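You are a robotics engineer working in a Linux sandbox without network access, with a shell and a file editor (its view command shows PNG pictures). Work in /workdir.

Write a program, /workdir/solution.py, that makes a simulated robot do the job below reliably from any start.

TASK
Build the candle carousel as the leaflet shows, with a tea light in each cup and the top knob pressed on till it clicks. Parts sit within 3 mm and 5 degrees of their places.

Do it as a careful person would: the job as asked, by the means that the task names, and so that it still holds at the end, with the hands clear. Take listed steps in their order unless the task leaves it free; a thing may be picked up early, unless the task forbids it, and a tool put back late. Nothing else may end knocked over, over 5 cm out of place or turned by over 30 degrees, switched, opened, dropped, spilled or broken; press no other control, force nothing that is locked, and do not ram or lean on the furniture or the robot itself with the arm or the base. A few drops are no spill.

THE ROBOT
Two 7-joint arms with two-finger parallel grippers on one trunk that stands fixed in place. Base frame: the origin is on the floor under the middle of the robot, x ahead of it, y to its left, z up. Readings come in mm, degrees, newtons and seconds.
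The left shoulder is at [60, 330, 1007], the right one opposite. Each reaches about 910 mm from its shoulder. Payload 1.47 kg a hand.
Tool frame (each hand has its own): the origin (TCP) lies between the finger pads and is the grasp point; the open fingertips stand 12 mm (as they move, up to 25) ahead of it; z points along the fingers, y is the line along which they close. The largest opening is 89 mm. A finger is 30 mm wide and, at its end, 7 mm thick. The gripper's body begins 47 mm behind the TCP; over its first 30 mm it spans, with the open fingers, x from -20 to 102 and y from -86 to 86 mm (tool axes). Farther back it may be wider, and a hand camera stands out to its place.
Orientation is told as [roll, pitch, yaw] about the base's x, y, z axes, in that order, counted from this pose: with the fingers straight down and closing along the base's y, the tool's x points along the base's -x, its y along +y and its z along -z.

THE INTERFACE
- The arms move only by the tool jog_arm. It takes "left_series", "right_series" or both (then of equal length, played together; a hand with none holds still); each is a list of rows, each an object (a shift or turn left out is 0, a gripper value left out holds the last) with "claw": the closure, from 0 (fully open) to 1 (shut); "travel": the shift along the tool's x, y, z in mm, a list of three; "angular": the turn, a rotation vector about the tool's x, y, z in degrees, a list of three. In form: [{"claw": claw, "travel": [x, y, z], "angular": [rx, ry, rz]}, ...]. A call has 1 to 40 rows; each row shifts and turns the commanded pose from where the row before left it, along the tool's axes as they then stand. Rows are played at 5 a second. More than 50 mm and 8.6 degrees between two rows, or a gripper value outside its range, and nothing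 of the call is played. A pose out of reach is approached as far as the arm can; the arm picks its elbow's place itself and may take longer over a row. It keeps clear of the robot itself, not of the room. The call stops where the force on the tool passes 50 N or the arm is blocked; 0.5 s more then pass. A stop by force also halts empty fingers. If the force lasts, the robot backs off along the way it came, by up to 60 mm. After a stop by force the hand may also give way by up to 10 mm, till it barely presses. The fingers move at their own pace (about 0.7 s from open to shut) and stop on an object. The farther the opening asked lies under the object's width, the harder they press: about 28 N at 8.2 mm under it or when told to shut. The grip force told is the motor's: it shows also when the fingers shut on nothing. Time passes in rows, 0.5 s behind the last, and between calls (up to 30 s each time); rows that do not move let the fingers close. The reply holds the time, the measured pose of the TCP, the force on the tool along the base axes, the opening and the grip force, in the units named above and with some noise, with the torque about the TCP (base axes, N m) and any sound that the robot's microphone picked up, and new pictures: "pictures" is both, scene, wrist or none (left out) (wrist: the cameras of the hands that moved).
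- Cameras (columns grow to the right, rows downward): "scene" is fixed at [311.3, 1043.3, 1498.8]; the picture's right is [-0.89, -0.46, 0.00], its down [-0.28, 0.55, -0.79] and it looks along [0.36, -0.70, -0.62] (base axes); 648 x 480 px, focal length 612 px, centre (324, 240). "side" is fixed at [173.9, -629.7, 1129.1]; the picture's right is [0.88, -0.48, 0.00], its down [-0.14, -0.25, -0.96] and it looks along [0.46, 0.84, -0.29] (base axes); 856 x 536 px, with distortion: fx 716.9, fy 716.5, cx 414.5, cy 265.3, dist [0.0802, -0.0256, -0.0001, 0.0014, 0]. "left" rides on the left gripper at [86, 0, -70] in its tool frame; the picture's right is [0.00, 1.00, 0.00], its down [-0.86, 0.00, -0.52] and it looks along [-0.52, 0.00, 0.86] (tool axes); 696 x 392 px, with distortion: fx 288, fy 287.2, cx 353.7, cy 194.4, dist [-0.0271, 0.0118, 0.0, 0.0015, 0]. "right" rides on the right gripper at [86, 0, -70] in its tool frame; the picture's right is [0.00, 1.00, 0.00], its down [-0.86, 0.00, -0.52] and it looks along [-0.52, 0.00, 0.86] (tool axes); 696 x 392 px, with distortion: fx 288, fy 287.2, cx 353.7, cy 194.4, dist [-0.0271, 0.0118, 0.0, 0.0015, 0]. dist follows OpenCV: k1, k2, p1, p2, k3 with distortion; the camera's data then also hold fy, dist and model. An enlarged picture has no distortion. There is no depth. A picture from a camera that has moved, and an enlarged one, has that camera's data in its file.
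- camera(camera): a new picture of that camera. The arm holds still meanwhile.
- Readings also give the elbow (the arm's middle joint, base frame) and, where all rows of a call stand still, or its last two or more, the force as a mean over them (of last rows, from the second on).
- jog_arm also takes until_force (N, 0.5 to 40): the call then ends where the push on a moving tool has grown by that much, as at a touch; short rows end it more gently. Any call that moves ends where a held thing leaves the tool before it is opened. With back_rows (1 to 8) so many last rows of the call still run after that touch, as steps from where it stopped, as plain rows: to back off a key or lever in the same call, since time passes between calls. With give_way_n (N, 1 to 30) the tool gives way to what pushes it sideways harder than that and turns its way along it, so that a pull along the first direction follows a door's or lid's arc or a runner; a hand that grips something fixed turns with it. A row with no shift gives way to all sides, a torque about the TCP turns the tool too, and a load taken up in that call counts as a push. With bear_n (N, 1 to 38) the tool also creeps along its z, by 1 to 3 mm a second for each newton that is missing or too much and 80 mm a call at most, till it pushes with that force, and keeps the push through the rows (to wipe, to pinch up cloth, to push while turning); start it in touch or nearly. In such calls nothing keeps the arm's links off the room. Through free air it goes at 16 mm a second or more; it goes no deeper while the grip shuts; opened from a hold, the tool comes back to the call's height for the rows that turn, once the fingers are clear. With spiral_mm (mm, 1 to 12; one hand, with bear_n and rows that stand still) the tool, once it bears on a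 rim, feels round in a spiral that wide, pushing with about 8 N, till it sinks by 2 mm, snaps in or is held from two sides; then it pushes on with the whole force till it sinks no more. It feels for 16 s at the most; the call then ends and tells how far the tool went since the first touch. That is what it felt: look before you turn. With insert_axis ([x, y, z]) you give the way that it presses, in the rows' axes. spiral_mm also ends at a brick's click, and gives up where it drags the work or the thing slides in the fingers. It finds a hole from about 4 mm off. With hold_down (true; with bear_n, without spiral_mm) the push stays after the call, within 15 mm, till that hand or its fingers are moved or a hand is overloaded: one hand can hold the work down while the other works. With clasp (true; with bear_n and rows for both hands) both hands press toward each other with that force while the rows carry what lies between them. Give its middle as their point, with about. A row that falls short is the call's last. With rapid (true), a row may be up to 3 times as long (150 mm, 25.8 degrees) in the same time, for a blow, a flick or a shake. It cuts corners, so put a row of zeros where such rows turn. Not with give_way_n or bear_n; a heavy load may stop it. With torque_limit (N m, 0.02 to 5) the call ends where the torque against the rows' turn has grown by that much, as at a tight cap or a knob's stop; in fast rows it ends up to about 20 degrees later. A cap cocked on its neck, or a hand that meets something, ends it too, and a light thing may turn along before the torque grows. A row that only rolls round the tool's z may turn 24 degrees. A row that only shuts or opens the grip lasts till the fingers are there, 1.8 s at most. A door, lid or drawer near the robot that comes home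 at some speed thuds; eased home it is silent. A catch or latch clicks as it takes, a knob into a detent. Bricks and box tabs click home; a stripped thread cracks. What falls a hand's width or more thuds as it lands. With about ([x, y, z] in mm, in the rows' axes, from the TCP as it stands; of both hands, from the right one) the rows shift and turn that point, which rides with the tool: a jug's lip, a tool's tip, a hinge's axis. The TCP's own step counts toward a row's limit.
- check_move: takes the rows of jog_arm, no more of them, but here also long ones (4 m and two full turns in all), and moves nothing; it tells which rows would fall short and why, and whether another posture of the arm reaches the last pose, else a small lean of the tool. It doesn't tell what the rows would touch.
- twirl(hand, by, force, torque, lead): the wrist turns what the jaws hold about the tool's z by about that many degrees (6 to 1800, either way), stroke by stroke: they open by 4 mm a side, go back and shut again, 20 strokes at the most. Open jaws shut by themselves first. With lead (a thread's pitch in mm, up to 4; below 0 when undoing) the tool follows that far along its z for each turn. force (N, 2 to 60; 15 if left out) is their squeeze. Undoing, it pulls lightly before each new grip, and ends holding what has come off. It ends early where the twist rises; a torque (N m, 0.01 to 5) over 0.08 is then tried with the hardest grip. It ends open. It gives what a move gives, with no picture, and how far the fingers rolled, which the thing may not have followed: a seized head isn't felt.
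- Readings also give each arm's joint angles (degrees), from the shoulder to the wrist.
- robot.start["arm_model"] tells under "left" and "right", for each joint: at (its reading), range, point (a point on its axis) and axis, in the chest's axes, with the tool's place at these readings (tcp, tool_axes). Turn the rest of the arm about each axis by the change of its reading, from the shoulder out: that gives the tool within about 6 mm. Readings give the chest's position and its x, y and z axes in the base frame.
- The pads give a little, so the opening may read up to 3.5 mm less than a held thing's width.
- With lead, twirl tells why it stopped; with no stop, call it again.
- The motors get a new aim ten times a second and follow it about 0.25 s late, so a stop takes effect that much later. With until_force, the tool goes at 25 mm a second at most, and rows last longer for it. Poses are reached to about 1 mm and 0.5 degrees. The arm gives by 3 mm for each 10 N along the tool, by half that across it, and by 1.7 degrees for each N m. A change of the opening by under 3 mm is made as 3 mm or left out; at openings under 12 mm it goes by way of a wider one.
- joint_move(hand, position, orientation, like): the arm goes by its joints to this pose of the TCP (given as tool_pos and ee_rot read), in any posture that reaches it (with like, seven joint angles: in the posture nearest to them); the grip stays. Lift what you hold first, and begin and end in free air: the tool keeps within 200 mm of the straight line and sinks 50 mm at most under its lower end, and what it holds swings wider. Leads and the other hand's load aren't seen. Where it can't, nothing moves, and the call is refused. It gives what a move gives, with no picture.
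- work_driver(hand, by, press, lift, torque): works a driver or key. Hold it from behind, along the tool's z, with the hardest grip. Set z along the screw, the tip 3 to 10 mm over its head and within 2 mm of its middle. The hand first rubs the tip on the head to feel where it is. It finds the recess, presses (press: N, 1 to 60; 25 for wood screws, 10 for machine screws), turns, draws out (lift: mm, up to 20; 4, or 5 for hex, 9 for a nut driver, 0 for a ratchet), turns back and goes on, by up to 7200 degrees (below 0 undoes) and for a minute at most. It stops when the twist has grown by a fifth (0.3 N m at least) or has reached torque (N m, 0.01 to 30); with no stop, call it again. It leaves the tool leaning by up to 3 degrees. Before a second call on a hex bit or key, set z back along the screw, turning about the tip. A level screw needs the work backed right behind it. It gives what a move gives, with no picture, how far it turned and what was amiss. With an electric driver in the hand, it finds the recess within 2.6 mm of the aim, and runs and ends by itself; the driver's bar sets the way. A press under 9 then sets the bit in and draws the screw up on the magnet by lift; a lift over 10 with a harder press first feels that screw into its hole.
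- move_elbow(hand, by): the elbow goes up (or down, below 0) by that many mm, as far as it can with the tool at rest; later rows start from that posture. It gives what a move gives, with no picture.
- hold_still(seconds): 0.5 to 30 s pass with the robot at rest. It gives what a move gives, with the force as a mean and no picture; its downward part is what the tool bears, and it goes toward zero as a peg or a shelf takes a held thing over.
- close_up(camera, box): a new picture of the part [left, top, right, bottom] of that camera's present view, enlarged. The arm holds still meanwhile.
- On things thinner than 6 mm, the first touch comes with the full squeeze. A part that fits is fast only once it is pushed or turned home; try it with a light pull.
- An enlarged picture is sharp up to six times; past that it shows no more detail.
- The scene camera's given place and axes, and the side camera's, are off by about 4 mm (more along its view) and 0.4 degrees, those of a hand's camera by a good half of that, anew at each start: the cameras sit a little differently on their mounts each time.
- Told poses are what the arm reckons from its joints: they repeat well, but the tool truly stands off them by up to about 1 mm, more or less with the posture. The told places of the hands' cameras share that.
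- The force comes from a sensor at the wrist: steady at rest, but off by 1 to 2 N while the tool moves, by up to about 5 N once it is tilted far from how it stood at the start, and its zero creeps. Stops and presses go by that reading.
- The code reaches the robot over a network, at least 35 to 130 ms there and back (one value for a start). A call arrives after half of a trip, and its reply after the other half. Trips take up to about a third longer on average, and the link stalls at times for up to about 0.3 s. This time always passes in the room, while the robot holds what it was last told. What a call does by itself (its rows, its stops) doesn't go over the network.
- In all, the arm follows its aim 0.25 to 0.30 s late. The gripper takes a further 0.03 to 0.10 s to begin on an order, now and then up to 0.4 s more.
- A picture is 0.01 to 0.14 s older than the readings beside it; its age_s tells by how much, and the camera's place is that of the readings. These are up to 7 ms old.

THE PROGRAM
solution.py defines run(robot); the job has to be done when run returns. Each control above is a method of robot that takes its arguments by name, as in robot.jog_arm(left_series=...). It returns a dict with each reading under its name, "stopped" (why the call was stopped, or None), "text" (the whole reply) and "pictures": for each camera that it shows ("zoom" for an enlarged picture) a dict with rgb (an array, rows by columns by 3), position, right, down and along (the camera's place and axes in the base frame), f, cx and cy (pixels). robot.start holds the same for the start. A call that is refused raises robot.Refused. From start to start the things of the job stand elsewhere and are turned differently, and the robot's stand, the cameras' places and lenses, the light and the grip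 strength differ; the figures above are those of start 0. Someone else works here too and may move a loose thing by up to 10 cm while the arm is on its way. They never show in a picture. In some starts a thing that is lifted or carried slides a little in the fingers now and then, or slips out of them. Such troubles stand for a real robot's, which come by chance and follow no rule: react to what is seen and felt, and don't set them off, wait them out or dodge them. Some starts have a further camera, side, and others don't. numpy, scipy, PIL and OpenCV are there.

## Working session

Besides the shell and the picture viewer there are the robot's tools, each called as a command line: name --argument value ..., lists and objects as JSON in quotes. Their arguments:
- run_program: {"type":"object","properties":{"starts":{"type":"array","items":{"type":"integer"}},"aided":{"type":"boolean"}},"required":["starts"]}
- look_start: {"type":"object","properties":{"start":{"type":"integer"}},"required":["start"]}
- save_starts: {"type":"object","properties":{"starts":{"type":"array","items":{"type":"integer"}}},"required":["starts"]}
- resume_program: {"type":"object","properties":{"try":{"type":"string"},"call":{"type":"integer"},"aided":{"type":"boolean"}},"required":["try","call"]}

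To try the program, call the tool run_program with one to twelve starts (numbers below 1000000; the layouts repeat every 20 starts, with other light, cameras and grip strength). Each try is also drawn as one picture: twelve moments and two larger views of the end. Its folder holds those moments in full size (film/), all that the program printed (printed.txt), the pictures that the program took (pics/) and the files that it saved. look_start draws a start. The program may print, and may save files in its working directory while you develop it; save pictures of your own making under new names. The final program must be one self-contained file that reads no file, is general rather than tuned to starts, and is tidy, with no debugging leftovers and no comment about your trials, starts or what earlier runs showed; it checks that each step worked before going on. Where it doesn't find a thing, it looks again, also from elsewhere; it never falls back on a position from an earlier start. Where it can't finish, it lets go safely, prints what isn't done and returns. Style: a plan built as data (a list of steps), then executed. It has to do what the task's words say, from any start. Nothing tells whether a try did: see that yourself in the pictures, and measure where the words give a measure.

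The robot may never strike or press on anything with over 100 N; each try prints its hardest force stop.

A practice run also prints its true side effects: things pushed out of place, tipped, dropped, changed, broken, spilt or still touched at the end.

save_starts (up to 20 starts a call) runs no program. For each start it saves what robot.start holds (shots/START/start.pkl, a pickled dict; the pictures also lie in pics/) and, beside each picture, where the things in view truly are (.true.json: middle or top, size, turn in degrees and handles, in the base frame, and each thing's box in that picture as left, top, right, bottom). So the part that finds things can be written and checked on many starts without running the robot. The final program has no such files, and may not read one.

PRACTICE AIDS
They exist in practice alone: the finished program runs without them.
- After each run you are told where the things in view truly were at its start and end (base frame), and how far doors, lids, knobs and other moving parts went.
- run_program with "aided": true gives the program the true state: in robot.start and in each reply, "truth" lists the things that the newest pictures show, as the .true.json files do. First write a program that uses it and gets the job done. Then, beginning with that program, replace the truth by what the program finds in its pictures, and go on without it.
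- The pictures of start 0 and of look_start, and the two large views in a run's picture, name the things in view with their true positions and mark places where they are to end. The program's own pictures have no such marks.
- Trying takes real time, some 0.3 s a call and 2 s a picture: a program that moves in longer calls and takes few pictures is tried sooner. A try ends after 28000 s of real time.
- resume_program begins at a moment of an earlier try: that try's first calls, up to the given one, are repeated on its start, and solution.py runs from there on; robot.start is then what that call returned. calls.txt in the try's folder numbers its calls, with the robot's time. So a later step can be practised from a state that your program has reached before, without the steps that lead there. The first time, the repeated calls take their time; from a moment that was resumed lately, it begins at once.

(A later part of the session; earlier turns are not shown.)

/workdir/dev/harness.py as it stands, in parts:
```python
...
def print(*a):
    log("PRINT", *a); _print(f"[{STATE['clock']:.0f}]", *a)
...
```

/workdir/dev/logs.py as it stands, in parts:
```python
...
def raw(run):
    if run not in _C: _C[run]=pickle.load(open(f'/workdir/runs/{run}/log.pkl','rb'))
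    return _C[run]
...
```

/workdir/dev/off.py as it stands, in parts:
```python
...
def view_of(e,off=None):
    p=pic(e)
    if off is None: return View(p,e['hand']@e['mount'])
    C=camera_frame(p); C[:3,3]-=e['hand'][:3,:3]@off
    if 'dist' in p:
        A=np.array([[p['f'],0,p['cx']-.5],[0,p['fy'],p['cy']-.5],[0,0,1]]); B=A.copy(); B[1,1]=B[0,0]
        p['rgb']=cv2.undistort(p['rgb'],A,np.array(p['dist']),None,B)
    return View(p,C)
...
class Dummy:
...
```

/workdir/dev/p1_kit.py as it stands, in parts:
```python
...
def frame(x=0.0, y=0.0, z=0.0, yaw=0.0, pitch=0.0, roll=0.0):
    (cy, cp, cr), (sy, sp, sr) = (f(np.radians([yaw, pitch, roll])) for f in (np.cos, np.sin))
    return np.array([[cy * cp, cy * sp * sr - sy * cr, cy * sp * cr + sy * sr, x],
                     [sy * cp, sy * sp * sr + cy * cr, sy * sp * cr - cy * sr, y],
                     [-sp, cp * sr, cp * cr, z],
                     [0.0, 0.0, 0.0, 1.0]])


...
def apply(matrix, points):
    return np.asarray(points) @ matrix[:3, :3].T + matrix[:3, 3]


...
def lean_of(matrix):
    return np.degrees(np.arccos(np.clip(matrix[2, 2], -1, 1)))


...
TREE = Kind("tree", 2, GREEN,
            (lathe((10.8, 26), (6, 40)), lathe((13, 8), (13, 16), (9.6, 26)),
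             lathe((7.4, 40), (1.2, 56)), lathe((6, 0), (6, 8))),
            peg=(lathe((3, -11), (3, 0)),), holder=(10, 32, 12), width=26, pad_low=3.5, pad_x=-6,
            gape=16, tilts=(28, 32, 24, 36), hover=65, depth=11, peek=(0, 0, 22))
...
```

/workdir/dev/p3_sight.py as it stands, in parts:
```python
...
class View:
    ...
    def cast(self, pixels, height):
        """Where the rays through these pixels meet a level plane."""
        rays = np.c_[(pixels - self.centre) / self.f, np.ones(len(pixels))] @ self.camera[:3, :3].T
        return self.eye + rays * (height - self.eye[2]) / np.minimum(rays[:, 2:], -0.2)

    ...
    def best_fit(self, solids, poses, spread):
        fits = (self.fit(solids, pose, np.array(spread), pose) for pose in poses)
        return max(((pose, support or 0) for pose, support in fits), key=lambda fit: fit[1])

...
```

run_program --starts '[76,77,78,79,80,81,82,83,84,85,86,87]'

```text
start 76: the program ran to its end; ended at 920 s after 598 calls; force stops 0; side effects: none; picture: runs/027_start76/film.png
truly, at the start (base frame, mm): carousel post middle [795.0, 95.0, 823.0], turned -90.0 degrees; wooden tree middle [795.0, 17.0, 760.0], turned -90.0 degrees; wooden tree middle [795.0, -47.0, 760.0], turned -90.0 degrees; candle cup middle [705.0, 100.0, 732.0], turned -90.0 degrees; tea light middle [615.0, 100.0, 734.0], turned -90.0 degrees; candle cup middle [705.0, 25.0, 732.0], turned -90.0 degrees; tea light middle [615.0, 25.0, 734.0], turned -90.0 degrees; candle cup middle [705.0, -50.0, 732.0], turned -90.0 degrees; tea light middle [615.0, -50.0, 734.0], turned -90.0 degrees; candle cup middle [705.0, -125.0, 732.0], turned -90.0 degrees; tea light middle [615.0, -125.0, 734.0], turned -90.0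 degrees; fan hub middle [695.0, 605.0, 745.0], turned -90.0 degrees; fan blade middle [618.0, 395.0, 742.0], turned 0.0 degrees; fan blade middle [618.0, 463.0, 742.0], turned 0.0 degrees; fan blade middle [618.0, 531.0, 742.0], turned 0.0 degrees; fan blade middle [748.0, 395.0, 742.0], turned 0.0 degrees
truly, at the end (base frame, mm): carousel post middle [726.0, 250.0, 827.0], turned -78.0 degrees; wooden tree middle [726.0, 176.0, 766.0], turned -52.0 degrees; wooden tree middle [725.0, 325.0, 766.0], turned -83.0 degrees; candle cup middle [771.0, 206.0, 745.0], turned 31.0 degrees; tea light middle [771.0, 206.0, 748.0], turned 3.0 degrees; candle cup middle [771.0, 296.0, 745.0], turned -47.0 degrees; tea light middle [771.0, 296.0, 748.0], turned -144.0 degrees; candle cup middle [681.0, 205.0, 745.0], turned -58.0 degrees; tea light middle [681.0, 205.0, 748.0], turned -44.0 degrees; candle cup middle [681.0, 296.0, 745.0], turned -39.0 degrees; tea light middle [681.0, 295.0, 748.0], turned -66.0 degrees; fan hub middle [726.0, 250.0, 906.0], turned -147.0 degrees; fan blade middle [665.0, 282.0, 915.0], turned 153.0 degrees; fan blade middle [668.0, 213.0, 915.0], turned -147.0 degrees; fan blade middle [723.0, 319.0, 915.0], turned 93.0 degrees; fan blade middle [786.0, 219.0, 915.0], turned -27.0 degrees
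[920] The carousel is built, and its knob has clicked.

start 77: the program ran to its end; ended at 883 s after 603 calls; force stops 0; side effects: none; picture: runs/027_start77/film.png
truly, at the start (base frame, mm): carousel post middle [795.0, 95.0, 823.0], turned -90.0 degrees; wooden tree middle [795.0, 17.0, 760.0], turned -90.0 degrees; wooden tree middle [795.0, -47.0, 760.0], turned -90.0 degrees; candle cup middle [705.0, 100.0, 732.0], turned -90.0 degrees; tea light middle [615.0, 100.0, 734.0], turned -90.0 degrees; candle cup middle [705.0, 25.0, 732.0], turned -90.0 degrees; tea light middle [615.0, 25.0, 734.0], turned -90.0 degrees; candle cup middle [705.0, -50.0, 732.0], turned -90.0 degrees; tea light middle [615.0, -50.0, 734.0], turned -90.0 degrees; candle cup middle [705.0, -125.0, 732.0], turned -90.0 degrees; tea light middle [615.0, -125.0, 734.0], turned -90.0 degrees; fan hub middle [695.0, 605.0, 745.0], turned -90.0 degrees; fan blade middle [618.0, 395.0, 742.0], turned 0.0 degrees; fan blade middle [618.0, 463.0, 742.0], turned 0.0 degrees; fan blade middle [618.0, 531.0, 742.0], turned 0.0 degrees; fan blade middle [748.0, 395.0, 742.0], turned 0.0 degrees
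truly, at the end (base frame, mm): carousel post middle [726.0, 250.0, 827.0], turned -79.0 degrees; wooden tree middle [726.0, 176.0, 766.0], turned -52.0 degrees; wooden tree middle [726.0, 325.0, 766.0], turned -83.0 degrees; candle cup middle [771.0, 205.0, 745.0], turned 27.0 degrees; tea light middle [772.0, 205.0, 748.0], turned 2.0 degrees; candle cup middle [771.0, 295.0, 745.0], turned -57.0 degrees; tea light middle [771.0, 294.0, 748.0], turned -144.0 degrees; candle cup middle [681.0, 205.0, 745.0], turned -63.0 degrees; tea light middle [682.0, 205.0, 748.0], turned -40.0 degrees; candle cup middle [681.0, 296.0, 745.0], turned -39.0 degrees; tea light middle [682.0, 296.0, 748.0], turned -55.0 degrees; fan hub middle [726.0, 250.0, 906.0], turned -147.0 degrees; fan blade middle [664.0, 281.0, 915.0], turned 153.0 degrees; fan blade middle [668.0, 213.0, 915.0], turned -147.0 degrees; fan blade middle [722.0, 318.0, 915.0], turned 93.0 degrees; fan blade middle [787.0, 219.0, 915.0], turned -27.0 degrees
[883] The carousel is built, and its knob has clicked.

start 78: the program ran to its end; ended at 920 s after 605 calls; force stops 0; side effects: none; picture: runs/027_start78/film.png
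truly, at the start (base frame, mm): carousel post middle [795.0, 95.0, 823.0], turned -90.0 degrees; wooden tree middle [795.0, 17.0, 760.0], turned -90.0 degrees; wooden tree middle [795.0, -47.0, 760.0], turned -90.0 degrees; candle cup middle [705.0, 100.0, 732.0], turned -90.0 degrees; tea light middle [615.0, 100.0, 734.0], turned -90.0 degrees; candle cup middle [705.0, 25.0, 732.0], turned -90.0 degrees; tea light middle [615.0, 25.0, 734.0], turned -90.0 degrees; candle cup middle [705.0, -50.0, 732.0], turned -90.0 degrees; tea light middle [615.0, -50.0, 734.0], turned -90.0 degrees; candle cup middle [705.0, -125.0, 732.0], turned -90.0 degrees; tea light middle [615.0, -125.0, 734.0], turned -90.0 degrees; fan hub middle [695.0, 605.0, 745.0], turned -90.0 degrees; fan blade middle [618.0, 395.0, 742.0], turned 0.0 degrees; fan blade middle [618.0, 463.0, 742.0], turned 0.0 degrees; fan blade middle [618.0, 531.0, 742.0], turned 0.0 degrees; fan blade middle [748.0, 395.0, 742.0], turned 0.0 degrees
truly, at the end (base frame, mm): carousel post middle [726.0, 250.0, 827.0], turned -79.0 degrees; wooden tree middle [725.0, 176.0, 766.0], turned -52.0 degrees; wooden tree middle [726.0, 325.0, 766.0], turned -83.0 degrees; candle cup middle [771.0, 205.0, 745.0], turned 27.0 degrees; tea light middle [771.0, 206.0, 748.0], turned 3.0 degrees; candle cup middle [771.0, 296.0, 745.0], turned -55.0 degrees; tea light middle [772.0, 295.0, 748.0], turned -47.0 degrees; candle cup middle [681.0, 206.0, 745.0], turned -63.0 degrees; tea light middle [681.0, 206.0, 748.0], turned -40.0 degrees; candle cup middle [681.0, 295.0, 745.0], turned -37.0 degrees; tea light middle [682.0, 295.0, 748.0], turned -57.0 degrees; fan hub middle [726.0, 250.0, 906.0], turned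 153.0 degrees; fan blade middle [665.0, 281.0, 915.0], turned 153.0 degrees; fan blade middle [669.0, 213.0, 915.0], turned -147.0 degrees; fan blade middle [722.0, 318.0, 915.0], turned 94.0 degrees; fan blade middle [787.0, 220.0, 915.0], turned -27.0 degrees
[920] The carousel is built, and its knob has clicked.

start 79: the program ran to its end; ended at 913 s after 642 calls; force stops 0; side effects: none; picture: runs/027_start79/film.png
truly, at the start (base frame, mm): carousel post middle [795.0, 95.0, 823.0], turned -90.0 degrees; wooden tree middle [795.0, 17.0, 760.0], turned -90.0 degrees; wooden tree middle [795.0, -47.0, 760.0], turned -90.0 degrees; candle cup middle [705.0, 100.0, 732.0], turned -90.0 degrees; tea light middle [615.0, 100.0, 734.0], turned -90.0 degrees; candle cup middle [705.0, 25.0, 732.0], turned -90.0 degrees; tea light middle [615.0, 25.0, 734.0], turned -90.0 degrees; candle cup middle [705.0, -50.0, 732.0], turned -90.0 degrees; tea light middle [615.0, -50.0, 734.0], turned -90.0 degrees; candle cup middle [705.0, -125.0, 732.0], turned -90.0 degrees; tea light middle [615.0, -125.0, 734.0], turned -90.0 degrees; fan hub middle [695.0, 605.0, 745.0], turned -90.0 degrees; fan blade middle [618.0, 395.0, 742.0], turned 0.0 degrees; fan blade middle [618.0, 463.0, 742.0], turned 0.0 degrees; fan blade middle [618.0, 531.0, 742.0], turned 0.0 degrees; fan blade middle [748.0, 395.0, 742.0], turned 0.0 degrees
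truly, at the end (base frame, mm): carousel post middle [725.0, 250.0, 827.0], turned -80.0 degrees; wooden tree middle [725.0, 176.0, 766.0], turned -46.0 degrees; wooden tree middle [726.0, 324.0, 766.0], turned -87.0 degrees; candle cup middle [770.0, 204.0, 745.0], turned 5.0 degrees; tea light middle [770.0, 205.0, 748.0], turned 3.0 degrees; candle cup middle [771.0, 295.0, 745.0], turned -55.0 degrees; tea light middle [771.0, 294.0, 748.0], turned -148.0 degrees; candle cup middle [680.0, 205.0, 745.0], turned -57.0 degrees; tea light middle [681.0, 205.0, 748.0], turned -44.0 degrees; candle cup middle [681.0, 295.0, 745.0], turned -38.0 degrees; tea light middle [681.0, 295.0, 748.0], turned -59.0 degrees; fan hub middle [725.0, 250.0, 906.0], turned 151.0 degrees; fan blade middle [665.0, 283.0, 915.0], turned 151.0 degrees; fan blade middle [666.0, 215.0, 915.0], turned -149.0 degrees; fan blade middle [724.0, 318.0, 915.0], turned 91.0 degrees; fan blade middle [785.0, 216.0, 915.0], turned -29.0 degrees
[201] fit cup 1: the cup is not between the fingers
[913] The carousel is built, and its knob has clicked.

start 80: the program ran to its end; ended at 856 s after 600 calls; force stops 0; side effects: none; picture: runs/027_start80/film.png
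truly, at the start (base frame, mm): carousel post middle [795.0, 95.0, 823.0], turned -90.0 degrees; wooden tree middle [795.0, 17.0, 760.0], turned -90.0 degrees; wooden tree middle [795.0, -47.0, 760.0], turned -90.0 degrees; candle cup middle [705.0, 100.0, 732.0], turned -90.0 degrees; tea light middle [615.0, 100.0, 734.0], turned -90.0 degrees; candle cup middle [705.0, 25.0, 732.0], turned -90.0 degrees; tea light middle [615.0, 25.0, 734.0], turned -90.0 degrees; candle cup middle [705.0, -50.0, 732.0], turned -90.0 degrees; tea light middle [615.0, -50.0, 734.0], turned -90.0 degrees; candle cup middle [705.0, -125.0, 732.0], turned -90.0 degrees; tea light middle [615.0, -125.0, 734.0], turned -90.0 degrees; fan hub middle [695.0, 605.0, 745.0], turned -90.0 degrees; fan blade middle [618.0, 395.0, 742.0], turned 0.0 degrees; fan blade middle [618.0, 463.0, 742.0], turned 0.0 degrees; fan blade middle [618.0, 531.0, 742.0], turned 0.0 degrees; fan blade middle [748.0, 395.0, 742.0], turned 0.0 degrees
truly, at the end (base frame, mm): carousel post middle [725.0, 250.0, 827.0], turned -79.0 degrees; wooden tree middle [726.0, 176.0, 766.0], turned -56.0 degrees; wooden tree middle [726.0, 324.0, 766.0], turned -83.0 degrees; candle cup middle [771.0, 205.0, 745.0], turned 31.0 degrees; tea light middle [771.0, 205.0, 748.0], turned -7.0 degrees; candle cup middle [771.0, 295.0, 745.0], turned -56.0 degrees; tea light middle [772.0, 295.0, 748.0], turned -143.0 degrees; candle cup middle [681.0, 205.0, 745.0], turned -63.0 degrees; tea light middle [682.0, 205.0, 748.0], turned -40.0 degrees; candle cup middle [681.0, 295.0, 745.0], turned -38.0 degrees; tea light middle [682.0, 296.0, 748.0], turned -57.0 degrees; fan hub middle [725.0, 250.0, 906.0], turned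 151.0 degrees; fan blade middle [666.0, 283.0, 915.0], turned 151.0 degrees; fan blade middle [667.0, 215.0, 915.0], turned -149.0 degrees; fan blade middle [724.0, 318.0, 915.0], turned 91.0 degrees; fan blade middle [785.0, 216.0, 915.0], turned -29.0 degrees
[856] The carousel is built, and its knob has clicked.

start 81: the program ran to its end; ended at 860 s after 608 calls; force stops 0; side effects: none; picture: runs/027_start81/film.png
truly, at the start (base frame, mm): carousel post middle [795.0, 95.0, 823.0], turned -90.0 degrees; wooden tree middle [795.0, 17.0, 760.0], turned -90.0 degrees; wooden tree middle [795.0, -47.0, 760.0], turned -90.0 degrees; candle cup middle [705.0, 100.0, 732.0], turned -90.0 degrees; tea light middle [615.0, 100.0, 734.0], turned -90.0 degrees; candle cup middle [705.0, 25.0, 732.0], turned -90.0 degrees; tea light middle [615.0, 25.0, 734.0], turned -90.0 degrees; candle cup middle [705.0, -50.0, 732.0], turned -90.0 degrees; tea light middle [615.0, -50.0, 734.0], turned -90.0 degrees; candle cup middle [705.0, -125.0, 732.0], turned -90.0 degrees; tea light middle [615.0, -125.0, 734.0], turned -90.0 degrees; fan hub middle [695.0, 605.0, 745.0], turned -90.0 degrees; fan blade middle [618.0, 395.0, 742.0], turned 0.0 degrees; fan blade middle [618.0, 463.0, 742.0], turned 0.0 degrees; fan blade middle [618.0, 531.0, 742.0], turned 0.0 degrees; fan blade middle [748.0, 395.0, 742.0], turned 0.0 degrees
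truly, at the end (base frame, mm): carousel post middle [726.0, 250.0, 827.0], turned -79.0 degrees; wooden tree middle [726.0, 176.0, 766.0], turned -51.0 degrees; wooden tree middle [724.0, 324.0, 766.0], turned -87.0 degrees; candle cup middle [771.0, 205.0, 745.0], turned 31.0 degrees; tea light middle [771.0, 206.0, 748.0], turned 3.0 degrees; candle cup middle [770.0, 296.0, 745.0], turned -55.0 degrees; tea light middle [770.0, 296.0, 748.0], turned -144.0 degrees; candle cup middle [681.0, 205.0, 745.0], turned -63.0 degrees; tea light middle [682.0, 205.0, 748.0], turned -40.0 degrees; candle cup middle [680.0, 295.0, 745.0], turned -36.0 degrees; tea light middle [681.0, 294.0, 748.0], turned -53.0 degrees; fan hub middle [726.0, 250.0, 906.0], turned 154.0 degrees; fan blade middle [664.0, 280.0, 915.0], turned 154.0 degrees; fan blade middle [669.0, 212.0, 915.0], turned -146.0 degrees; fan blade middle [721.0, 318.0, 915.0], turned 94.0 degrees; fan blade middle [787.0, 220.0, 915.0], turned -26.0 degrees
[860] The carousel is built, and its knob has clicked.

start 82: the program ran to its end; ended at 905 s after 599 calls; force stops 0; side effects: none; picture: runs/027_start82/film.png
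truly, at the start (base frame, mm): carousel post middle [795.0, 95.0, 823.0], turned -90.0 degrees; wooden tree middle [795.0, 17.0, 760.0], turned -90.0 degrees; wooden tree middle [795.0, -47.0, 760.0], turned -90.0 degrees; candle cup middle [705.0, 100.0, 732.0], turned -90.0 degrees; tea light middle [615.0, 100.0, 734.0], turned -90.0 degrees; candle cup middle [705.0, 25.0, 732.0], turned -90.0 degrees; tea light middle [615.0, 25.0, 734.0], turned -90.0 degrees; candle cup middle [705.0, -50.0, 732.0], turned -90.0 degrees; tea light middle [615.0, -50.0, 734.0], turned -90.0 degrees; candle cup middle [705.0, -125.0, 732.0], turned -90.0 degrees; tea light middle [615.0, -125.0, 734.0], turned -90.0 degrees; fan hub middle [695.0, 605.0, 745.0], turned -90.0 degrees; fan blade middle [618.0, 395.0, 742.0], turned 0.0 degrees; fan blade middle [618.0, 463.0, 742.0], turned 0.0 degrees; fan blade middle [618.0, 531.0, 742.0], turned 0.0 degrees; fan blade middle [748.0, 395.0, 742.0], turned 0.0 degrees
truly, at the end (base frame, mm): carousel post middle [725.0, 250.0, 827.0], turned -79.0 degrees; wooden tree middle [725.0, 176.0, 766.0], turned -56.0 degrees; wooden tree middle [726.0, 324.0, 766.0], turned -81.0 degrees; candle cup middle [771.0, 205.0, 745.0], turned 30.0 degrees; tea light middle [771.0, 205.0, 748.0], turned -1.0 degrees; candle cup middle [771.0, 294.0, 745.0], turned -54.0 degrees; tea light middle [772.0, 294.0, 748.0], turned -148.0 degrees; candle cup middle [681.0, 205.0, 745.0], turned -63.0 degrees; tea light middle [681.0, 205.0, 748.0], turned -40.0 degrees; candle cup middle [681.0, 295.0, 745.0], turned -38.0 degrees; tea light middle [681.0, 294.0, 748.0], turned -56.0 degrees; fan hub middle [725.0, 250.0, 906.0], turned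 -148.0 degrees; fan blade middle [665.0, 282.0, 915.0], turned 152.0 degrees; fan blade middle [667.0, 213.0, 915.0], turned -148.0 degrees; fan blade middle [723.0, 318.0, 915.0], turned 92.0 degrees; fan blade middle [786.0, 218.0, 915.0], turned -28.0 degrees
[905] The carousel is built, and its knob has clicked.

start 83: the program ran to its end; ended at 928 s after 642 calls; force stops 0; side effects: none; picture: runs/027_start83/film.png
truly, at the start (base frame, mm): carousel post middle [795.0, 95.0, 823.0], turned -90.0 degrees; wooden tree middle [795.0, 17.0, 760.0], turned -90.0 degrees; wooden tree middle [795.0, -47.0, 760.0], turned -90.0 degrees; candle cup middle [705.0, 100.0, 732.0], turned -90.0 degrees; tea light middle [615.0, 100.0, 734.0], turned -90.0 degrees; candle cup middle [705.0, 25.0, 732.0], turned -90.0 degrees; tea light middle [615.0, 25.0, 734.0], turned -90.0 degrees; candle cup middle [705.0, -50.0, 732.0], turned -90.0 degrees; tea light middle [615.0, -50.0, 734.0], turned -90.0 degrees; candle cup middle [705.0, -125.0, 732.0], turned -90.0 degrees; tea light middle [615.0, -125.0, 734.0], turned -90.0 degrees; fan hub middle [695.0, 605.0, 745.0], turned -90.0 degrees; fan blade middle [618.0, 395.0, 742.0], turned 0.0 degrees; fan blade middle [618.0, 463.0, 742.0], turned 0.0 degrees; fan blade middle [618.0, 531.0, 742.0], turned 0.0 degrees; fan blade middle [748.0, 395.0, 742.0], turned 0.0 degrees
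truly, at the end (base frame, mm): carousel post middle [726.0, 250.0, 827.0], turned -80.0 degrees; wooden tree middle [726.0, 176.0, 766.0], turned -52.0 degrees; wooden tree middle [726.0, 324.0, 766.0], turned -79.0 degrees; candle cup middle [771.0, 205.0, 745.0], turned 30.0 degrees; tea light middle [771.0, 205.0, 748.0], turned 2.0 degrees; candle cup middle [772.0, 295.0, 745.0], turned -56.0 degrees; tea light middle [772.0, 294.0, 748.0], turned -144.0 degrees; candle cup middle [681.0, 205.0, 745.0], turned -63.0 degrees; tea light middle [681.0, 205.0, 748.0], turned -40.0 degrees; candle cup middle [681.0, 295.0, 745.0], turned -38.0 degrees; tea light middle [682.0, 295.0, 748.0], turned -73.0 degrees; fan hub middle [726.0, 250.0, 906.0], turned -149.0 degrees; fan blade middle [666.0, 283.0, 915.0], turned 151.0 degrees; fan blade middle [667.0, 214.0, 915.0], turned -149.0 degrees; fan blade middle [724.0, 318.0, 915.0], turned 91.0 degrees; fan blade middle [786.0, 217.0, 915.0], turned -29.0 degrees
[527] fit tea light 4: stopped in row 7 (left hand): the held thing left the tool; the commanded pose is now the measured one
[928] The carousel is built, and its knob has clicked.

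start 84: the program ran to its end; ended at 941 s after 643 calls; force stops 0; side effects: none; picture: runs/027_start84/film.png
truly, at the start (base frame, mm): carousel post middle [795.0, 95.0, 823.0], turned -90.0 degrees; wooden tree middle [795.0, 17.0, 760.0], turned -90.0 degrees; wooden tree middle [795.0, -47.0, 760.0], turned -90.0 degrees; candle cup middle [705.0, 100.0, 732.0], turned -90.0 degrees; tea light middle [615.0, 100.0, 734.0], turned -90.0 degrees; candle cup middle [705.0, 25.0, 732.0], turned -90.0 degrees; tea light middle [615.0, 25.0, 734.0], turned -90.0 degrees; candle cup middle [705.0, -50.0, 732.0], turned -90.0 degrees; tea light middle [615.0, -50.0, 734.0], turned -90.0 degrees; candle cup middle [705.0, -125.0, 732.0], turned -90.0 degrees; tea light middle [615.0, -125.0, 734.0], turned -90.0 degrees; fan hub middle [695.0, 605.0, 745.0], turned -90.0 degrees; fan blade middle [618.0, 395.0, 742.0], turned 0.0 degrees; fan blade middle [618.0, 463.0, 742.0], turned 0.0 degrees; fan blade middle [618.0, 531.0, 742.0], turned 0.0 degrees; fan blade middle [748.0, 395.0, 742.0], turned 0.0 degrees
truly, at the end (base frame, mm): carousel post middle [725.0, 250.0, 827.0], turned -79.0 degrees; wooden tree middle [725.0, 176.0, 766.0], turned -52.0 degrees; wooden tree middle [724.0, 324.0, 766.0], turned -83.0 degrees; candle cup middle [771.0, 205.0, 745.0], turned 31.0 degrees; tea light middle [771.0, 205.0, 748.0], turned 6.0 degrees; candle cup middle [771.0, 295.0, 745.0], turned -47.0 degrees; tea light middle [770.0, 295.0, 748.0], turned -145.0 degrees; candle cup middle [680.0, 205.0, 745.0], turned -63.0 degrees; tea light middle [681.0, 204.0, 748.0], turned -40.0 degrees; candle cup middle [680.0, 295.0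, 745.0], turned -33.0 degrees; tea light middle [680.0, 295.0, 748.0], turned -59.0 degrees; fan hub middle [725.0, 250.0, 906.0], turned 153.0 degrees; fan blade middle [664.0, 281.0, 915.0], turned 153.0 degrees; fan blade middle [668.0, 213.0, 915.0], turned -147.0 degrees; fan blade middle [722.0, 318.0, 915.0], turned 93.0 degrees; fan blade middle [786.0, 219.0, 915.0], turned -27.0 degrees
[531] fit tea light 4: stopped in row 6 (left hand): the held thing left the tool; the commanded pose is now the measured one
[941] The carousel is built, and its knob has clicked.

start 85: the program ran to its end; ended at 919 s after 630 calls; force stops 0; side effects: none; picture: runs/027_start85/film.png
truly, at the start (base frame, mm): carousel post middle [795.0, 95.0, 823.0], turned -90.0 degrees; wooden tree middle [795.0, 17.0, 760.0], turned -90.0 degrees; wooden tree middle [795.0, -47.0, 760.0], turned -90.0 degrees; candle cup middle [705.0, 100.0, 732.0], turned -90.0 degrees; tea light middle [615.0, 100.0, 734.0], turned -90.0 degrees; candle cup middle [705.0, 25.0, 732.0], turned -90.0 degrees; tea light middle [615.0, 25.0, 734.0], turned -90.0 degrees; candle cup middle [705.0, -50.0, 732.0], turned -90.0 degrees; tea light middle [615.0, -50.0, 734.0], turned -90.0 degrees; candle cup middle [705.0, -125.0, 732.0], turned -90.0 degrees; tea light middle [615.0, -125.0, 734.0], turned -90.0 degrees; fan hub middle [695.0, 605.0, 745.0], turned -90.0 degrees; fan blade middle [618.0, 395.0, 742.0], turned 0.0 degrees; fan blade middle [618.0, 463.0, 742.0], turned 0.0 degrees; fan blade middle [618.0, 531.0, 742.0], turned 0.0 degrees; fan blade middle [748.0, 395.0, 742.0], turned 0.0 degrees
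truly, at the end (base frame, mm): carousel post middle [725.0, 249.0, 827.0], turned -79.0 degrees; wooden tree middle [725.0, 175.0, 766.0], turned -52.0 degrees; wooden tree middle [725.0, 324.0, 766.0], turned -83.0 degrees; candle cup middle [771.0, 204.0, 745.0], turned 36.0 degrees; tea light middle [771.0, 205.0, 748.0], turned 3.0 degrees; candle cup middle [770.0, 294.0, 745.0], turned 100.0 degrees; tea light middle [770.0, 294.0, 748.0], turned -148.0 degrees; candle cup middle [681.0, 205.0, 745.0], turned -65.0 degrees; tea light middle [681.0, 204.0, 748.0], turned -39.0 degrees; candle cup middle [681.0, 295.0, 745.0], turned -39.0 degrees; tea light middle [681.0, 295.0, 748.0], turned -68.0 degrees; fan hub middle [725.0, 249.0, 906.0], turned 153.0 degrees; fan blade middle [664.0, 280.0, 915.0], turned 153.0 degrees; fan blade middle [668.0, 212.0, 915.0], turned -147.0 degrees; fan blade middle [721.0, 317.0, 915.0], turned 94.0 degrees; fan blade middle [786.0, 218.0, 915.0], turned -27.0 degrees
[238] fit cup 2: the cup is no longer where it was
[919] The carousel is built, and its knob has clicked.

start 86: the program ran to its end; ended at 857 s after 600 calls; force stops 0; side effects: none; picture: runs/027_start86/film.png
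truly, at the start (base frame, mm): carousel post middle [795.0, 95.0, 823.0], turned -90.0 degrees; wooden tree middle [795.0, 17.0, 760.0], turned -90.0 degrees; wooden tree middle [795.0, -47.0, 760.0], turned -90.0 degrees; candle cup middle [705.0, 100.0, 732.0], turned -90.0 degrees; tea light middle [615.0, 100.0, 734.0], turned -90.0 degrees; candle cup middle [705.0, 25.0, 732.0], turned -90.0 degrees; tea light middle [615.0, 25.0, 734.0], turned -90.0 degrees; candle cup middle [705.0, -50.0, 732.0], turned -90.0 degrees; tea light middle [615.0, -50.0, 734.0], turned -90.0 degrees; candle cup middle [705.0, -125.0, 732.0], turned -90.0 degrees; tea light middle [615.0, -125.0, 734.0], turned -90.0 degrees; fan hub middle [695.0, 605.0, 745.0], turned -90.0 degrees; fan blade middle [618.0, 395.0, 742.0], turned 0.0 degrees; fan blade middle [618.0, 463.0, 742.0], turned 0.0 degrees; fan blade middle [618.0, 531.0, 742.0], turned 0.0 degrees; fan blade middle [748.0, 395.0, 742.0], turned 0.0 degrees
truly, at the end (base frame, mm): carousel post middle [725.0, 250.0, 827.0], turned -79.0 degrees; wooden tree middle [726.0, 176.0, 766.0], turned -56.0 degrees; wooden tree middle [726.0, 325.0, 766.0], turned -87.0 degrees; candle cup middle [771.0, 205.0, 745.0], turned 31.0 degrees; tea light middle [772.0, 205.0, 748.0], turned 3.0 degrees; candle cup middle [771.0, 295.0, 745.0], turned -55.0 degrees; tea light middle [772.0, 295.0, 748.0], turned -48.0 degrees; candle cup middle [681.0, 206.0, 745.0], turned -63.0 degrees; tea light middle [682.0, 205.0, 748.0], turned -39.0 degrees; candle cup middle [681.0, 295.0, 745.0], turned -38.0 degrees; tea light middle [682.0, 295.0, 748.0], turned -58.0 degrees; fan hub middle [725.0, 250.0, 906.0], turned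 153.0 degrees; fan blade middle [665.0, 281.0, 915.0], turned 153.0 degrees; fan blade middle [668.0, 213.0, 915.0], turned -147.0 degrees; fan blade middle [722.0, 319.0, 915.0], turned 93.0 degrees; fan blade middle [786.0, 219.0, 915.0], turned -27.0 degrees
[857] The carousel is built, and its knob has clicked.

start 87: the program ran to its end; ended at 874 s after 600 calls; force stops 0; side effects: none; picture: runs/027_start87/film.png
truly, at the start (base frame, mm): carousel post middle [795.0, 95.0, 823.0], turned -90.0 degrees; wooden tree middle [795.0, 17.0, 760.0], turned -90.0 degrees; wooden tree middle [795.0, -47.0, 760.0], turned -90.0 degrees; candle cup middle [705.0, 100.0, 732.0], turned -90.0 degrees; tea light middle [615.0, 100.0, 734.0], turned -90.0 degrees; candle cup middle [705.0, 25.0, 732.0], turned -90.0 degrees; tea light middle [615.0, 25.0, 734.0], turned -90.0 degrees; candle cup middle [705.0, -50.0, 732.0], turned -90.0 degrees; tea light middle [615.0, -50.0, 734.0], turned -90.0 degrees; candle cup middle [705.0, -125.0, 732.0], turned -90.0 degrees; tea light middle [615.0, -125.0, 734.0], turned -90.0 degrees; fan hub middle [695.0, 605.0, 745.0], turned -90.0 degrees; fan blade middle [618.0, 395.0, 742.0], turned 0.0 degrees; fan blade middle [618.0, 463.0, 742.0], turned 0.0 degrees; fan blade middle [618.0, 531.0, 742.0], turned 0.0 degrees; fan blade middle [748.0, 395.0, 742.0], turned 0.0 degrees
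truly, at the end (base frame, mm): carousel post middle [725.0, 250.0, 827.0], turned -79.0 degrees; wooden tree middle [726.0, 176.0, 766.0], turned -52.0 degrees; wooden tree middle [725.0, 324.0, 766.0], turned -85.0 degrees; candle cup middle [771.0, 205.0, 745.0], turned 31.0 degrees; tea light middle [772.0, 205.0, 748.0], turned 7.0 degrees; candle cup middle [771.0, 295.0, 745.0], turned -60.0 degrees; tea light middle [771.0, 295.0, 748.0], turned -148.0 degrees; candle cup middle [681.0, 205.0, 745.0], turned -62.0 degrees; tea light middle [681.0, 205.0, 748.0], turned -44.0 degrees; candle cup middle [681.0, 295.0, 745.0], turned -38.0 degrees; tea light middle [681.0, 295.0, 748.0], turned -68.0 degrees; fan hub middle [725.0, 250.0, 906.0], turned -149.0 degrees; fan blade middle [665.0, 283.0, 915.0], turned 151.0 degrees; fan blade middle [667.0, 214.0, 915.0], turned -149.0 degrees; fan blade middle [724.0, 318.0, 915.0], turned 91.0 degrees; fan blade middle [785.0, 217.0, 915.0], turned -29.0 degrees
[874] The carousel is built, and its knob has clicked.
```

```bash
cd /workdir/dev && mkdir -p keep/v27 && cp p?_*.py keep/v27/ && python summ.py 027 | grep -v "is built" | cut -c1-260; for r in 83 84; do grep -B9 -A3 "STOPPED" ../runs/027_start$r/out.txt | cut -c1-190; grep "search" ../runs/027_start$r/out.txt | tail -4 | cut -c1-150;  done
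```

```text
027_start79 [ 200.9 #140] PRINT fit cup 1: the cup is not between the fingers
027_start83 [ 527.1 #338]       STOPPED stopped in row 7 (left hand): the held thing left the tool; the commanded pose is now the measured one
027_start83 [ 527.1 #338] PRINT fit tea light 4: stopped in row 7 (left hand): the held thing left the tool; the commanded pose is now the measured one
027_start84 [ 531.4 #336]       STOPPED stopped in row 6 (left hand): the held thing left the tool; the commanded pose is now the measured one
027_start84 [ 531.4 #336] PRINT fit tea light 4: stopped in row 6 (left hand): the held thing left the tool; the commanded pose is now the measured one
027_start85 [ 238.1 #154] PRINT fit cup 2: the cup is no longer where it was
post 12 jams 0 second 0 gap [0.2 0.6 0.8] []
tree 25 jams 1 second 4 gap [0.1 0.6 1.2] [[5.9, 0.9], [9.5, 9.0, 'J'], [5.9, 1.0], [5.0, 0.7]]
cup 48 jams 0 second 21 gap [-0.6  0.9  2.5] [[1.6, 1.6], [4.2, 1.6], [1.9, 0.0], [1.6, 1.6], [3.0, 1.4], [1.9, 1.7], [3.1, 1.3], [1.9, 0.0], [1.5, 1.4], [1.7, 1.7], [3.5, 0.5], [1.9, 1.9], [2.0, 0.2], [3.3, 1.9]]
tea light 49 jams 1 second 2 gap [4.5 5.7 7.2] [[10.6, 5.7], [9.9, 9.7, 'J']]
hub 12 jams 0 second 0 gap [-1.  -0.7 -0.4] []
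blade 72 jams 0 second 0 gap [-1.7 -0.3  1. ] []
knob 12 jams 0 second 0 gap [3.3 4.1 5.5] []
placed post 36 med [-0.3  0.   0.5  0.2  0. ] max [0.9 0.8 1.3 0.5 0. ] norm max 1.4
placed tree 24 med [-0.1  0.2  0.3  0.2  0. ] max [0.4 0.4 1.  0.3 0. ] norm max 1.0
placed cup 145 med [ 0.3 -0.1  0.4  0.1  0. ] max [1.3 0.9 1.4 1.2 0. ] norm max 1.5
placed tea light 48 med [ 0.4 -0.2  0.6  0.3  0. ] max [0.8 1.4 0.9 2.2 0. ] norm max 1.4
placed hub 180 med [  0.1   0.1  -0.6   0.7 -58.8] max [ 0.7  1.2  1.8  1.5 60.7] norm max 1.8
placed blade 72 med [ 0.5  0.   0.   1.9 -0.2] max [1.2 0.8 1.  3.7 1.7] norm max 1.3
placed knob 12 med [-0.4  0.1  2.   1.2  0. ] max [0.8 0.5 2.7 2.1 0. ] norm max 2.7
approach blade held 0.52/0.54; approach cup held 0.50/0.52; approach hub held 0.58/0.59; approach knob held 0.68/0.69; approach post held 0.61/0.61; approach tea light held 0.61/0.63; approach tree held 0.54/0.55; check blade 0.46/0.51; check cup 0.56/0.57; ch
[ 499.2 #322]     see#99 place tea light q=0.85 at [681.8 205.2 741.8] lean 0.2 d [ 0.7 -0.1  0.6 -0.2 -0.   0. ] seat-off [0.7 0.2 0.6] lean 0.2 yaw 0.0
[ 499.2 #322] PICK tea light [ 615.8 -125.   727.2] (4,)
[ 499.2 #322]     route to [ 616.5 -125.6  802.5  -39.3    4.     0. ] [11.3 14. ] 0.3s
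[ 511.8 #327]     see#100 pick tea light q=0.71 at [ 615.6 -125.   727.2] lean 0.2 d [-0.2 -0.1  0.   0.   0.1 -0. ]
[ 514.8 #329]     lower 8 N met False z 757.3 gap -0.3 side [-0.4  0.1] F [-0.3  0.3 -0.1] w 54.9
[ 515.8 #331]     see#101 pick tea light q=0.67 at [ 615.2 -124.7  727.3] lean 0.2 d [-0.5 -0.   0.1  0.   0.1 -0. ]
[ 517.6 #332]     grip 24.6 -> 37.2 F 27.8
[ 522.6 #337]     see#102 pick tea light held q=0.65 at [ 615.1 -123.9  771.2] lean 0.6 d [-0.5  0.  -0.6  0.6 -0.5  0. ]
[ 522.6 #337]     route to [671.3 295.9 805.7  -3.1   3.4  -0.2] [14. 14.] 1.6s
[ 527.1 #338]       STOPPED stopped in row 7 (left hand): the held thing left the tool; the commanded pose is now the measured one
[ 527.1 #338] PRINT fit tea light 4: stopped in row 7 (left hand): the held thing left the tool; the commanded pose is now the measured one
[ 528.2 #339]     route to [ 590.   129.9 1027.     0.    31.     0. ] [14.] 0.1s
[ 533.3 #344]     see#104 survey base q=0.69 at [725.3 249.5 744.6] lean 0.2 d [-0.9 -0.4  0.4  0.1 -0.1  0.1]
[  19.7 #38]     see#28 search knob q=0.86 at [587.5 250.3 727. ] lean 0.0 d [ 0.7  0.5  0.3  0.  -0.   0. ]
[  19.7 #39]     see#29 search knob q=None at [728.8 601.8 726.8] lean 0.0 d [0. 0. 0. 0. 0. 0.]
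[ 533.3 #363]     see#123 search tea light q=0.57 at [626.1 -47.9 727.2] lean 0.3 d [-0.6  1.8  0.9 -0.3 -0.  -0. ]
[ 533.3 #364]     see#124 search tea light q=None at [796.7  94.3 726.4] lean 0.0 d [0. 0. 0. 0. 0. 0.]
[ 504.5 #320]     see#101 place tea light q=0.85 at [680.6 204.9 741.1] lean 0.2 d [ 0.3 -0.2  0.6 -0.  -0.   0. ] seat-off [ 0.3 -0.1  0.6] lean 0.0 yaw 0.0
[ 504.5 #320] PICK tea light [ 613.9 -124.7  726. ] (0,)
[ 504.5 #320]     route to [ 613.9 -124.7  800.5  -39.4    0.     0. ] [11.4 14. ] 0.2s
[ 517.2 #325]     see#102 pick tea light q=0.72 at [ 614.9 -124.1  726.3] lean 0.2 d [ 0.4  1.   0.3  0.1  0.2 -0. ]
[ 520.2 #327]     lower 8 N met False z 756.1 gap 0.3 side [-0.1  0.1] F [ 0.4 -0.1  0.3] w 54.8
[ 521.3 #329]     see#103 pick tea light q=0.68 at [ 614.7 -124.5  726.6] lean 0.2 d [ 0.1 -0.4  0.3  0.1  0.1 -0. ]
[ 522.8 #330]     grip 24.6 -> 37.2 F 28.5
[ 527.9 #335]     see#104 pick tea light held q=0.65 at [ 615.4 -124.   771. ] lean 0.5 d [-0.4 -0.1 -0.4 -0.4 -0.5  0. ]
[ 527.9 #335]     route to [668.7 298.2 804.5 -15.1  -0.3   0.4] [14.  7.] 0.5s
[ 531.4 #336]       STOPPED stopped in row 6 (left hand): the held thing left the tool; the commanded pose is now the measured one
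[ 531.4 #336] PRINT fit tea light 4: stopped in row 6 (left hand): the held thing left the tool; the commanded pose is now the measured one
[ 532.5 #337]     route to [ 589.7  129.8 1027.     0.    31.     0. ] [14.] 0.2s
[ 538.0 #342]     see#106 survey base q=0.7 at [724.4 250.4 743.9] lean 0.2 d [-0.7 -0.   0.6  0.1 -0.2  0.1]
[  19.9 #40]     see#30 search knob q=None at [726.8 600.6 725.5] lean 0.0 d [0. 0. 0. 0. 0. 0.]
[  19.9 #41]     see#31 search knob q=None at [822.8  58.6 725.5] lean 0.0 d [0. 0. 0. 0. 0. 0.]
[ 538.0 #361]     see#125 search tea light q=0.61 at [618.5 -85.7 726.1] lean 0.2 d [ 0.5 -0.3  0.6 -0.2  0.   0. ]
[ 538.0 #362]     see#126 search tea light q=None at [795.9  96.6 725.5] lean 0.0 d [0. 0. 0. 0. 0. 0.]
```

```bash
cd /workdir/dev && cat t30.py; cat logs.py | head -40; python - <<'E'
from off import *
s=Dummy.start['arm_model']['left']
print(s['range'], s['at'])
for r,k,px in [('020_start42',TREE,(570,130)),('020_start42',TREE,(622,127)),('020_start44',TREE,(565,142))]:
    e=raw(r)[-1]; v=view_of(e); p=np.array(px)*v.size[0]/800
    c=v.cast(p[None],737)[0]
    poses=[frame(*c,yaw,100)@frame(z=-26) for yaw in range(0,360,15)]
    pose,q=v.best_fit(k.body+k.peg,poses,(4,4,4,8,8,0)); pose,q=v.best_fit(k.body+k.peg,[pose],(1,1,1,4,4,0))
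    print(r,q,pose[:3,3],lean_of(pose),apply(pose,k.points)[:,2].min())
E
```

```text
# offline: move a loose part, play the planner through the rest of that kind
from off import *
import glob
def fresh(n):
    Dummy.start=pickle.load(open(f'/workdir/shots/{n}/start.pkl','rb')); b=Builder(Dummy())
    S=b.scene; S.append(Thing(BASE,frame(725,250,744)))
    for k,ps in ((POST,[(795,95)]),(TREE,[(795,17),(795,-47)]),(CUP,[(705,y) for y in (100,25,-50,-125)]),(LIGHT,[(615,y) for y in (100,25,-50,-125)]),(HUB,[(695,605)]),(BLADE,[(x,y) for x in (580,710) for y in (395,463,531)]),(KNOB,[(587,250)])):
        for p in ps: S.append(Thing(k,frame(*p,726+k.holder[2])))
    return b
def seat(b,part,s): b.scene.add_holder(part); part.put(s.pose); s.take(part)
def upto(b,kind):
    for k in LEAFLET:
        if k is kind: return
        for p in b.scene.loose(k): seat(b,p,b.scene.free_seats(k)[0])
if __name__=='__main__':
    rng=np.random.default_rng(int(sys.argv[1])); kind=K[sys.argv[2]]
    for it in range(int(sys.argv[3])):
        n=int(rng.integers(20)); b=fresh(n); upto(b,kind); when=rng.integers(kind.count); moved=None; out=[]
        for i in range(kind.count):
            s=b.next_seat(kind)
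            try:
                part,tilt=b.choose(s)
                if i==when:
                    others=np.vstack([apply(t.pose,t.kind.points) for t in b.scene if t is not part]); others=others[others[:,2]<760]
                    while 1:
                        a,r=rng.uniform(0,6.28),rng.uniform(20,100); p=part.position+[r*np.cos(a),r*np.sin(a),0]; R=kind.prisms[0,6]
                        if 560+R<p[0]<828-R and -150+R<p[1]<650-R and norm(others[:,:2]-p[:2],axis=1).min()>R+3: break
                    part.put(frame(*p)); moved=part; mp=p; b.tries.clear(); part,tilt=b.choose(s)
                sp=b.space(min(kind.width+kind.gape,88.8),[part]); e,st=b.best_stance(kind,part.pose,grip_for(kind,tilt),sp,kind.hover)
                if part is moved:
                    b.space(88.8).route(b.lookouts[0],shifted(st,up=kind.hover)); out=(i,tilt,round(e,1),round(st[3]))
                seat(b,part,s)
            except Setback as x: out=('FAIL',i,str(x)); break
        print(n,kind.name,when,mp[:2].round(),out,flush=True)
import pickle, cv2, numpy as np
def load(run):
    L=pickle.load(open(f'/workdir/runs/{run}/log.pkl','rb'))
    for e in L:
        if 'pic' in e and e['pic']['rgb'].ndim<3: e['pic']['rgb']=cv2.imdecode(e['pic']['rgb'],1)[:,:,::-1].copy()
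    return L
def sheet(ims,out,cols=3,w=520,labels=None):
    ims=[cv2.resize(i,(w,int(i.shape[0]*w/i.shape[1])),interpolation=cv2.INTER_AREA) for i in ims]
    H=max(i.shape[0] for i in ims); rows=(len(ims)+cols-1)//cols
    M=np.zeros((H*rows,w*cols,3),np.uint8)
    for k,i in enumerate(ims):
        i=i.copy()
        if labels: cv2.putText(i,str(labels[k]),(3,14),0,.45,(255,0,255),1)
        M[H*(k//cols):H*(k//cols)+i.shape[0],w*(k%cols):w*(k%cols+1)]=i
    cv2.imwrite(out,M[:,:,::-1])
RUNS=['011_start0','012_start1','012_start2']+[f'013_start{i}' for i in range(3,8)]+[f'014_start{i}' for i in range(8,20)]
_C={}
def raw(run):
    if run not in _C: _C[run]=pickle.load(open(f'/workdir/runs/{run}/log.pkl','rb'))
    return _C[run]
def pic(e):
    p=dict(e['pic'])
    if p['rgb'].ndim<3: p['rgb']=cv2.imdecode(p['rgb'],1)[:,:,::-1].copy()
    return p
def find(run,*tag):
    return [e for e in raw(run) if e['tag'][:len(tag)]==tag]
[[-175.0, 175.0], [-116.0, 118.0], [-175.0, 175.0], [-3.0, 181.0], [-175.0, 175.0], [-95.0, 178.0], [-175.0, 175.0]] [-36.98, -16.25, -19.58, 114.98, -5.45, 80.4, 125.07]
020_start42 0.3217418965056689 [743.24  62.02 741.31] 102.09377997384728 725.4859135480734
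020_start42 0.297654561985128 [737.6    5.73 739.4 ] 99.90907757018678 724.3998554564612
020_start44 0.40543928692233605 [731.76  69.73 741.8 ] 102.07789491926465 725.8655047056948
```

save_starts --starts '[76,77]'

```text
shots/76: start.pkl, pics/000_scene.true.json, pics/000_right.true.json, pics/000_left.true.json, pics/000_side.true.json
shots/77: start.pkl, pics/000_scene.true.json, pics/000_right.true.json, pics/000_left.true.json, pics/000_side.true.json
```

```bash
cd /workdir/dev && cat exp_knob.py; for r in 76 77; do grep -B3 -m1 "PICK tea" ../runs/027_start$r/out.txt | cut -c1-120;  grep -B2 -m1 "PICK hub" ../runs/027_start$r/out.txt | cut -c1-120; done; sed -n 215,224p ../runs/027_start76/calls.txt | cut -c1-150
```

```text
_run0 = _run
def _run(robot):
    b = Builder(robot)
    for t in b.scene.of(KNOB): b.scene.remove(t)
    b.survey(None)
    for tilt in (36, 44):
        try:
            part = b.scene.of(KNOB)[0]
            b.pick(part, tilt)
            if tilt == 44: b.place(part, b.next_seat(KNOB))
            else: b.empty_hand(); b.eye.measure(part)
        except Setback as s:
            print(tilt, s); b.survey(None)
    globals()['Builder'] = lambda r: b
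    _run0(robot)
[ 374.9 #230]   INSERTED cup
[ 378.6 #234]     see#78 place base q=0.87 at [725.1 250.8 743.3] lean 0.2 d [-0.   0.  -0.1  0.   0.   0. ]
[ 378.6 #235]     see#79 place cup q=0.61 at [679.9 295.5 738.5] lean 1.4 d [ 0.2 -0.1  0.   0.6  1.  -0. ] seat-off [ 0
[ 378.6 #235] PICK tea light [614.1 100.5 726.8] (16,)
[ 556.6 #344]     see#106 place cup q=0.75 at [680.5 295.8 739.4] lean 0.2 d [-0.   0.3  0.6 -0.  -0.   0. ] seat-off [0
[ 556.6 #345]     see#107 place tea light q=0.86 at [681.1 295.6 741.5] lean 0.2 d [ 0.6 -0.1  0.6  0.   0.  -0. ] seat-
[ 556.6 #345] PICK hub [695.3 605.4 738.2] (16,)
[ 362.6 #234]   INSERTED cup
[ 366.1 #238]     see#79 place base q=0.83 at [726.  250.6 743.8] lean 0.2 d [ 0.4  0.1 -0.2 -0.   0.1 -0.2]
[ 366.1 #239]     see#80 place cup q=0.6 at [681.2 295.4 739. ] lean 0.9 d [ 0.1 -0.2 -0.   0.3  0.6 -0. ] seat-off [ 0.
[ 366.1 #239] PICK tea light [614.9  99.8 727. ] (16,)
[ 540.5 #350]     see#107 place cup q=0.7 at [681.7 295.8 739.5] lean 0.1 d [ 0.5  0.   0.5 -0.  -0.1  0. ] seat-off [0.
[ 540.5 #351]     see#108 place tea light q=0.86 at [682.5 295.8 741.6] lean 0.2 d [ 0.8  0.1  0.6 -0.1  0.1  0. ] seat-
[ 540.5 #351] PICK hub [694.3 604.4 738.3] (16,)
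215 352.0 s hold_still
216 352.2 s close_up
217 354.1 s jog_arm
218 355.2 s hold_still
219 356.9 s jog_arm
220 358.2 s jog_arm
221 359.5 s hold_still
222 359.7 s close_up
223 365.7 s jog_arm
224 367.6 s jog_arm
```

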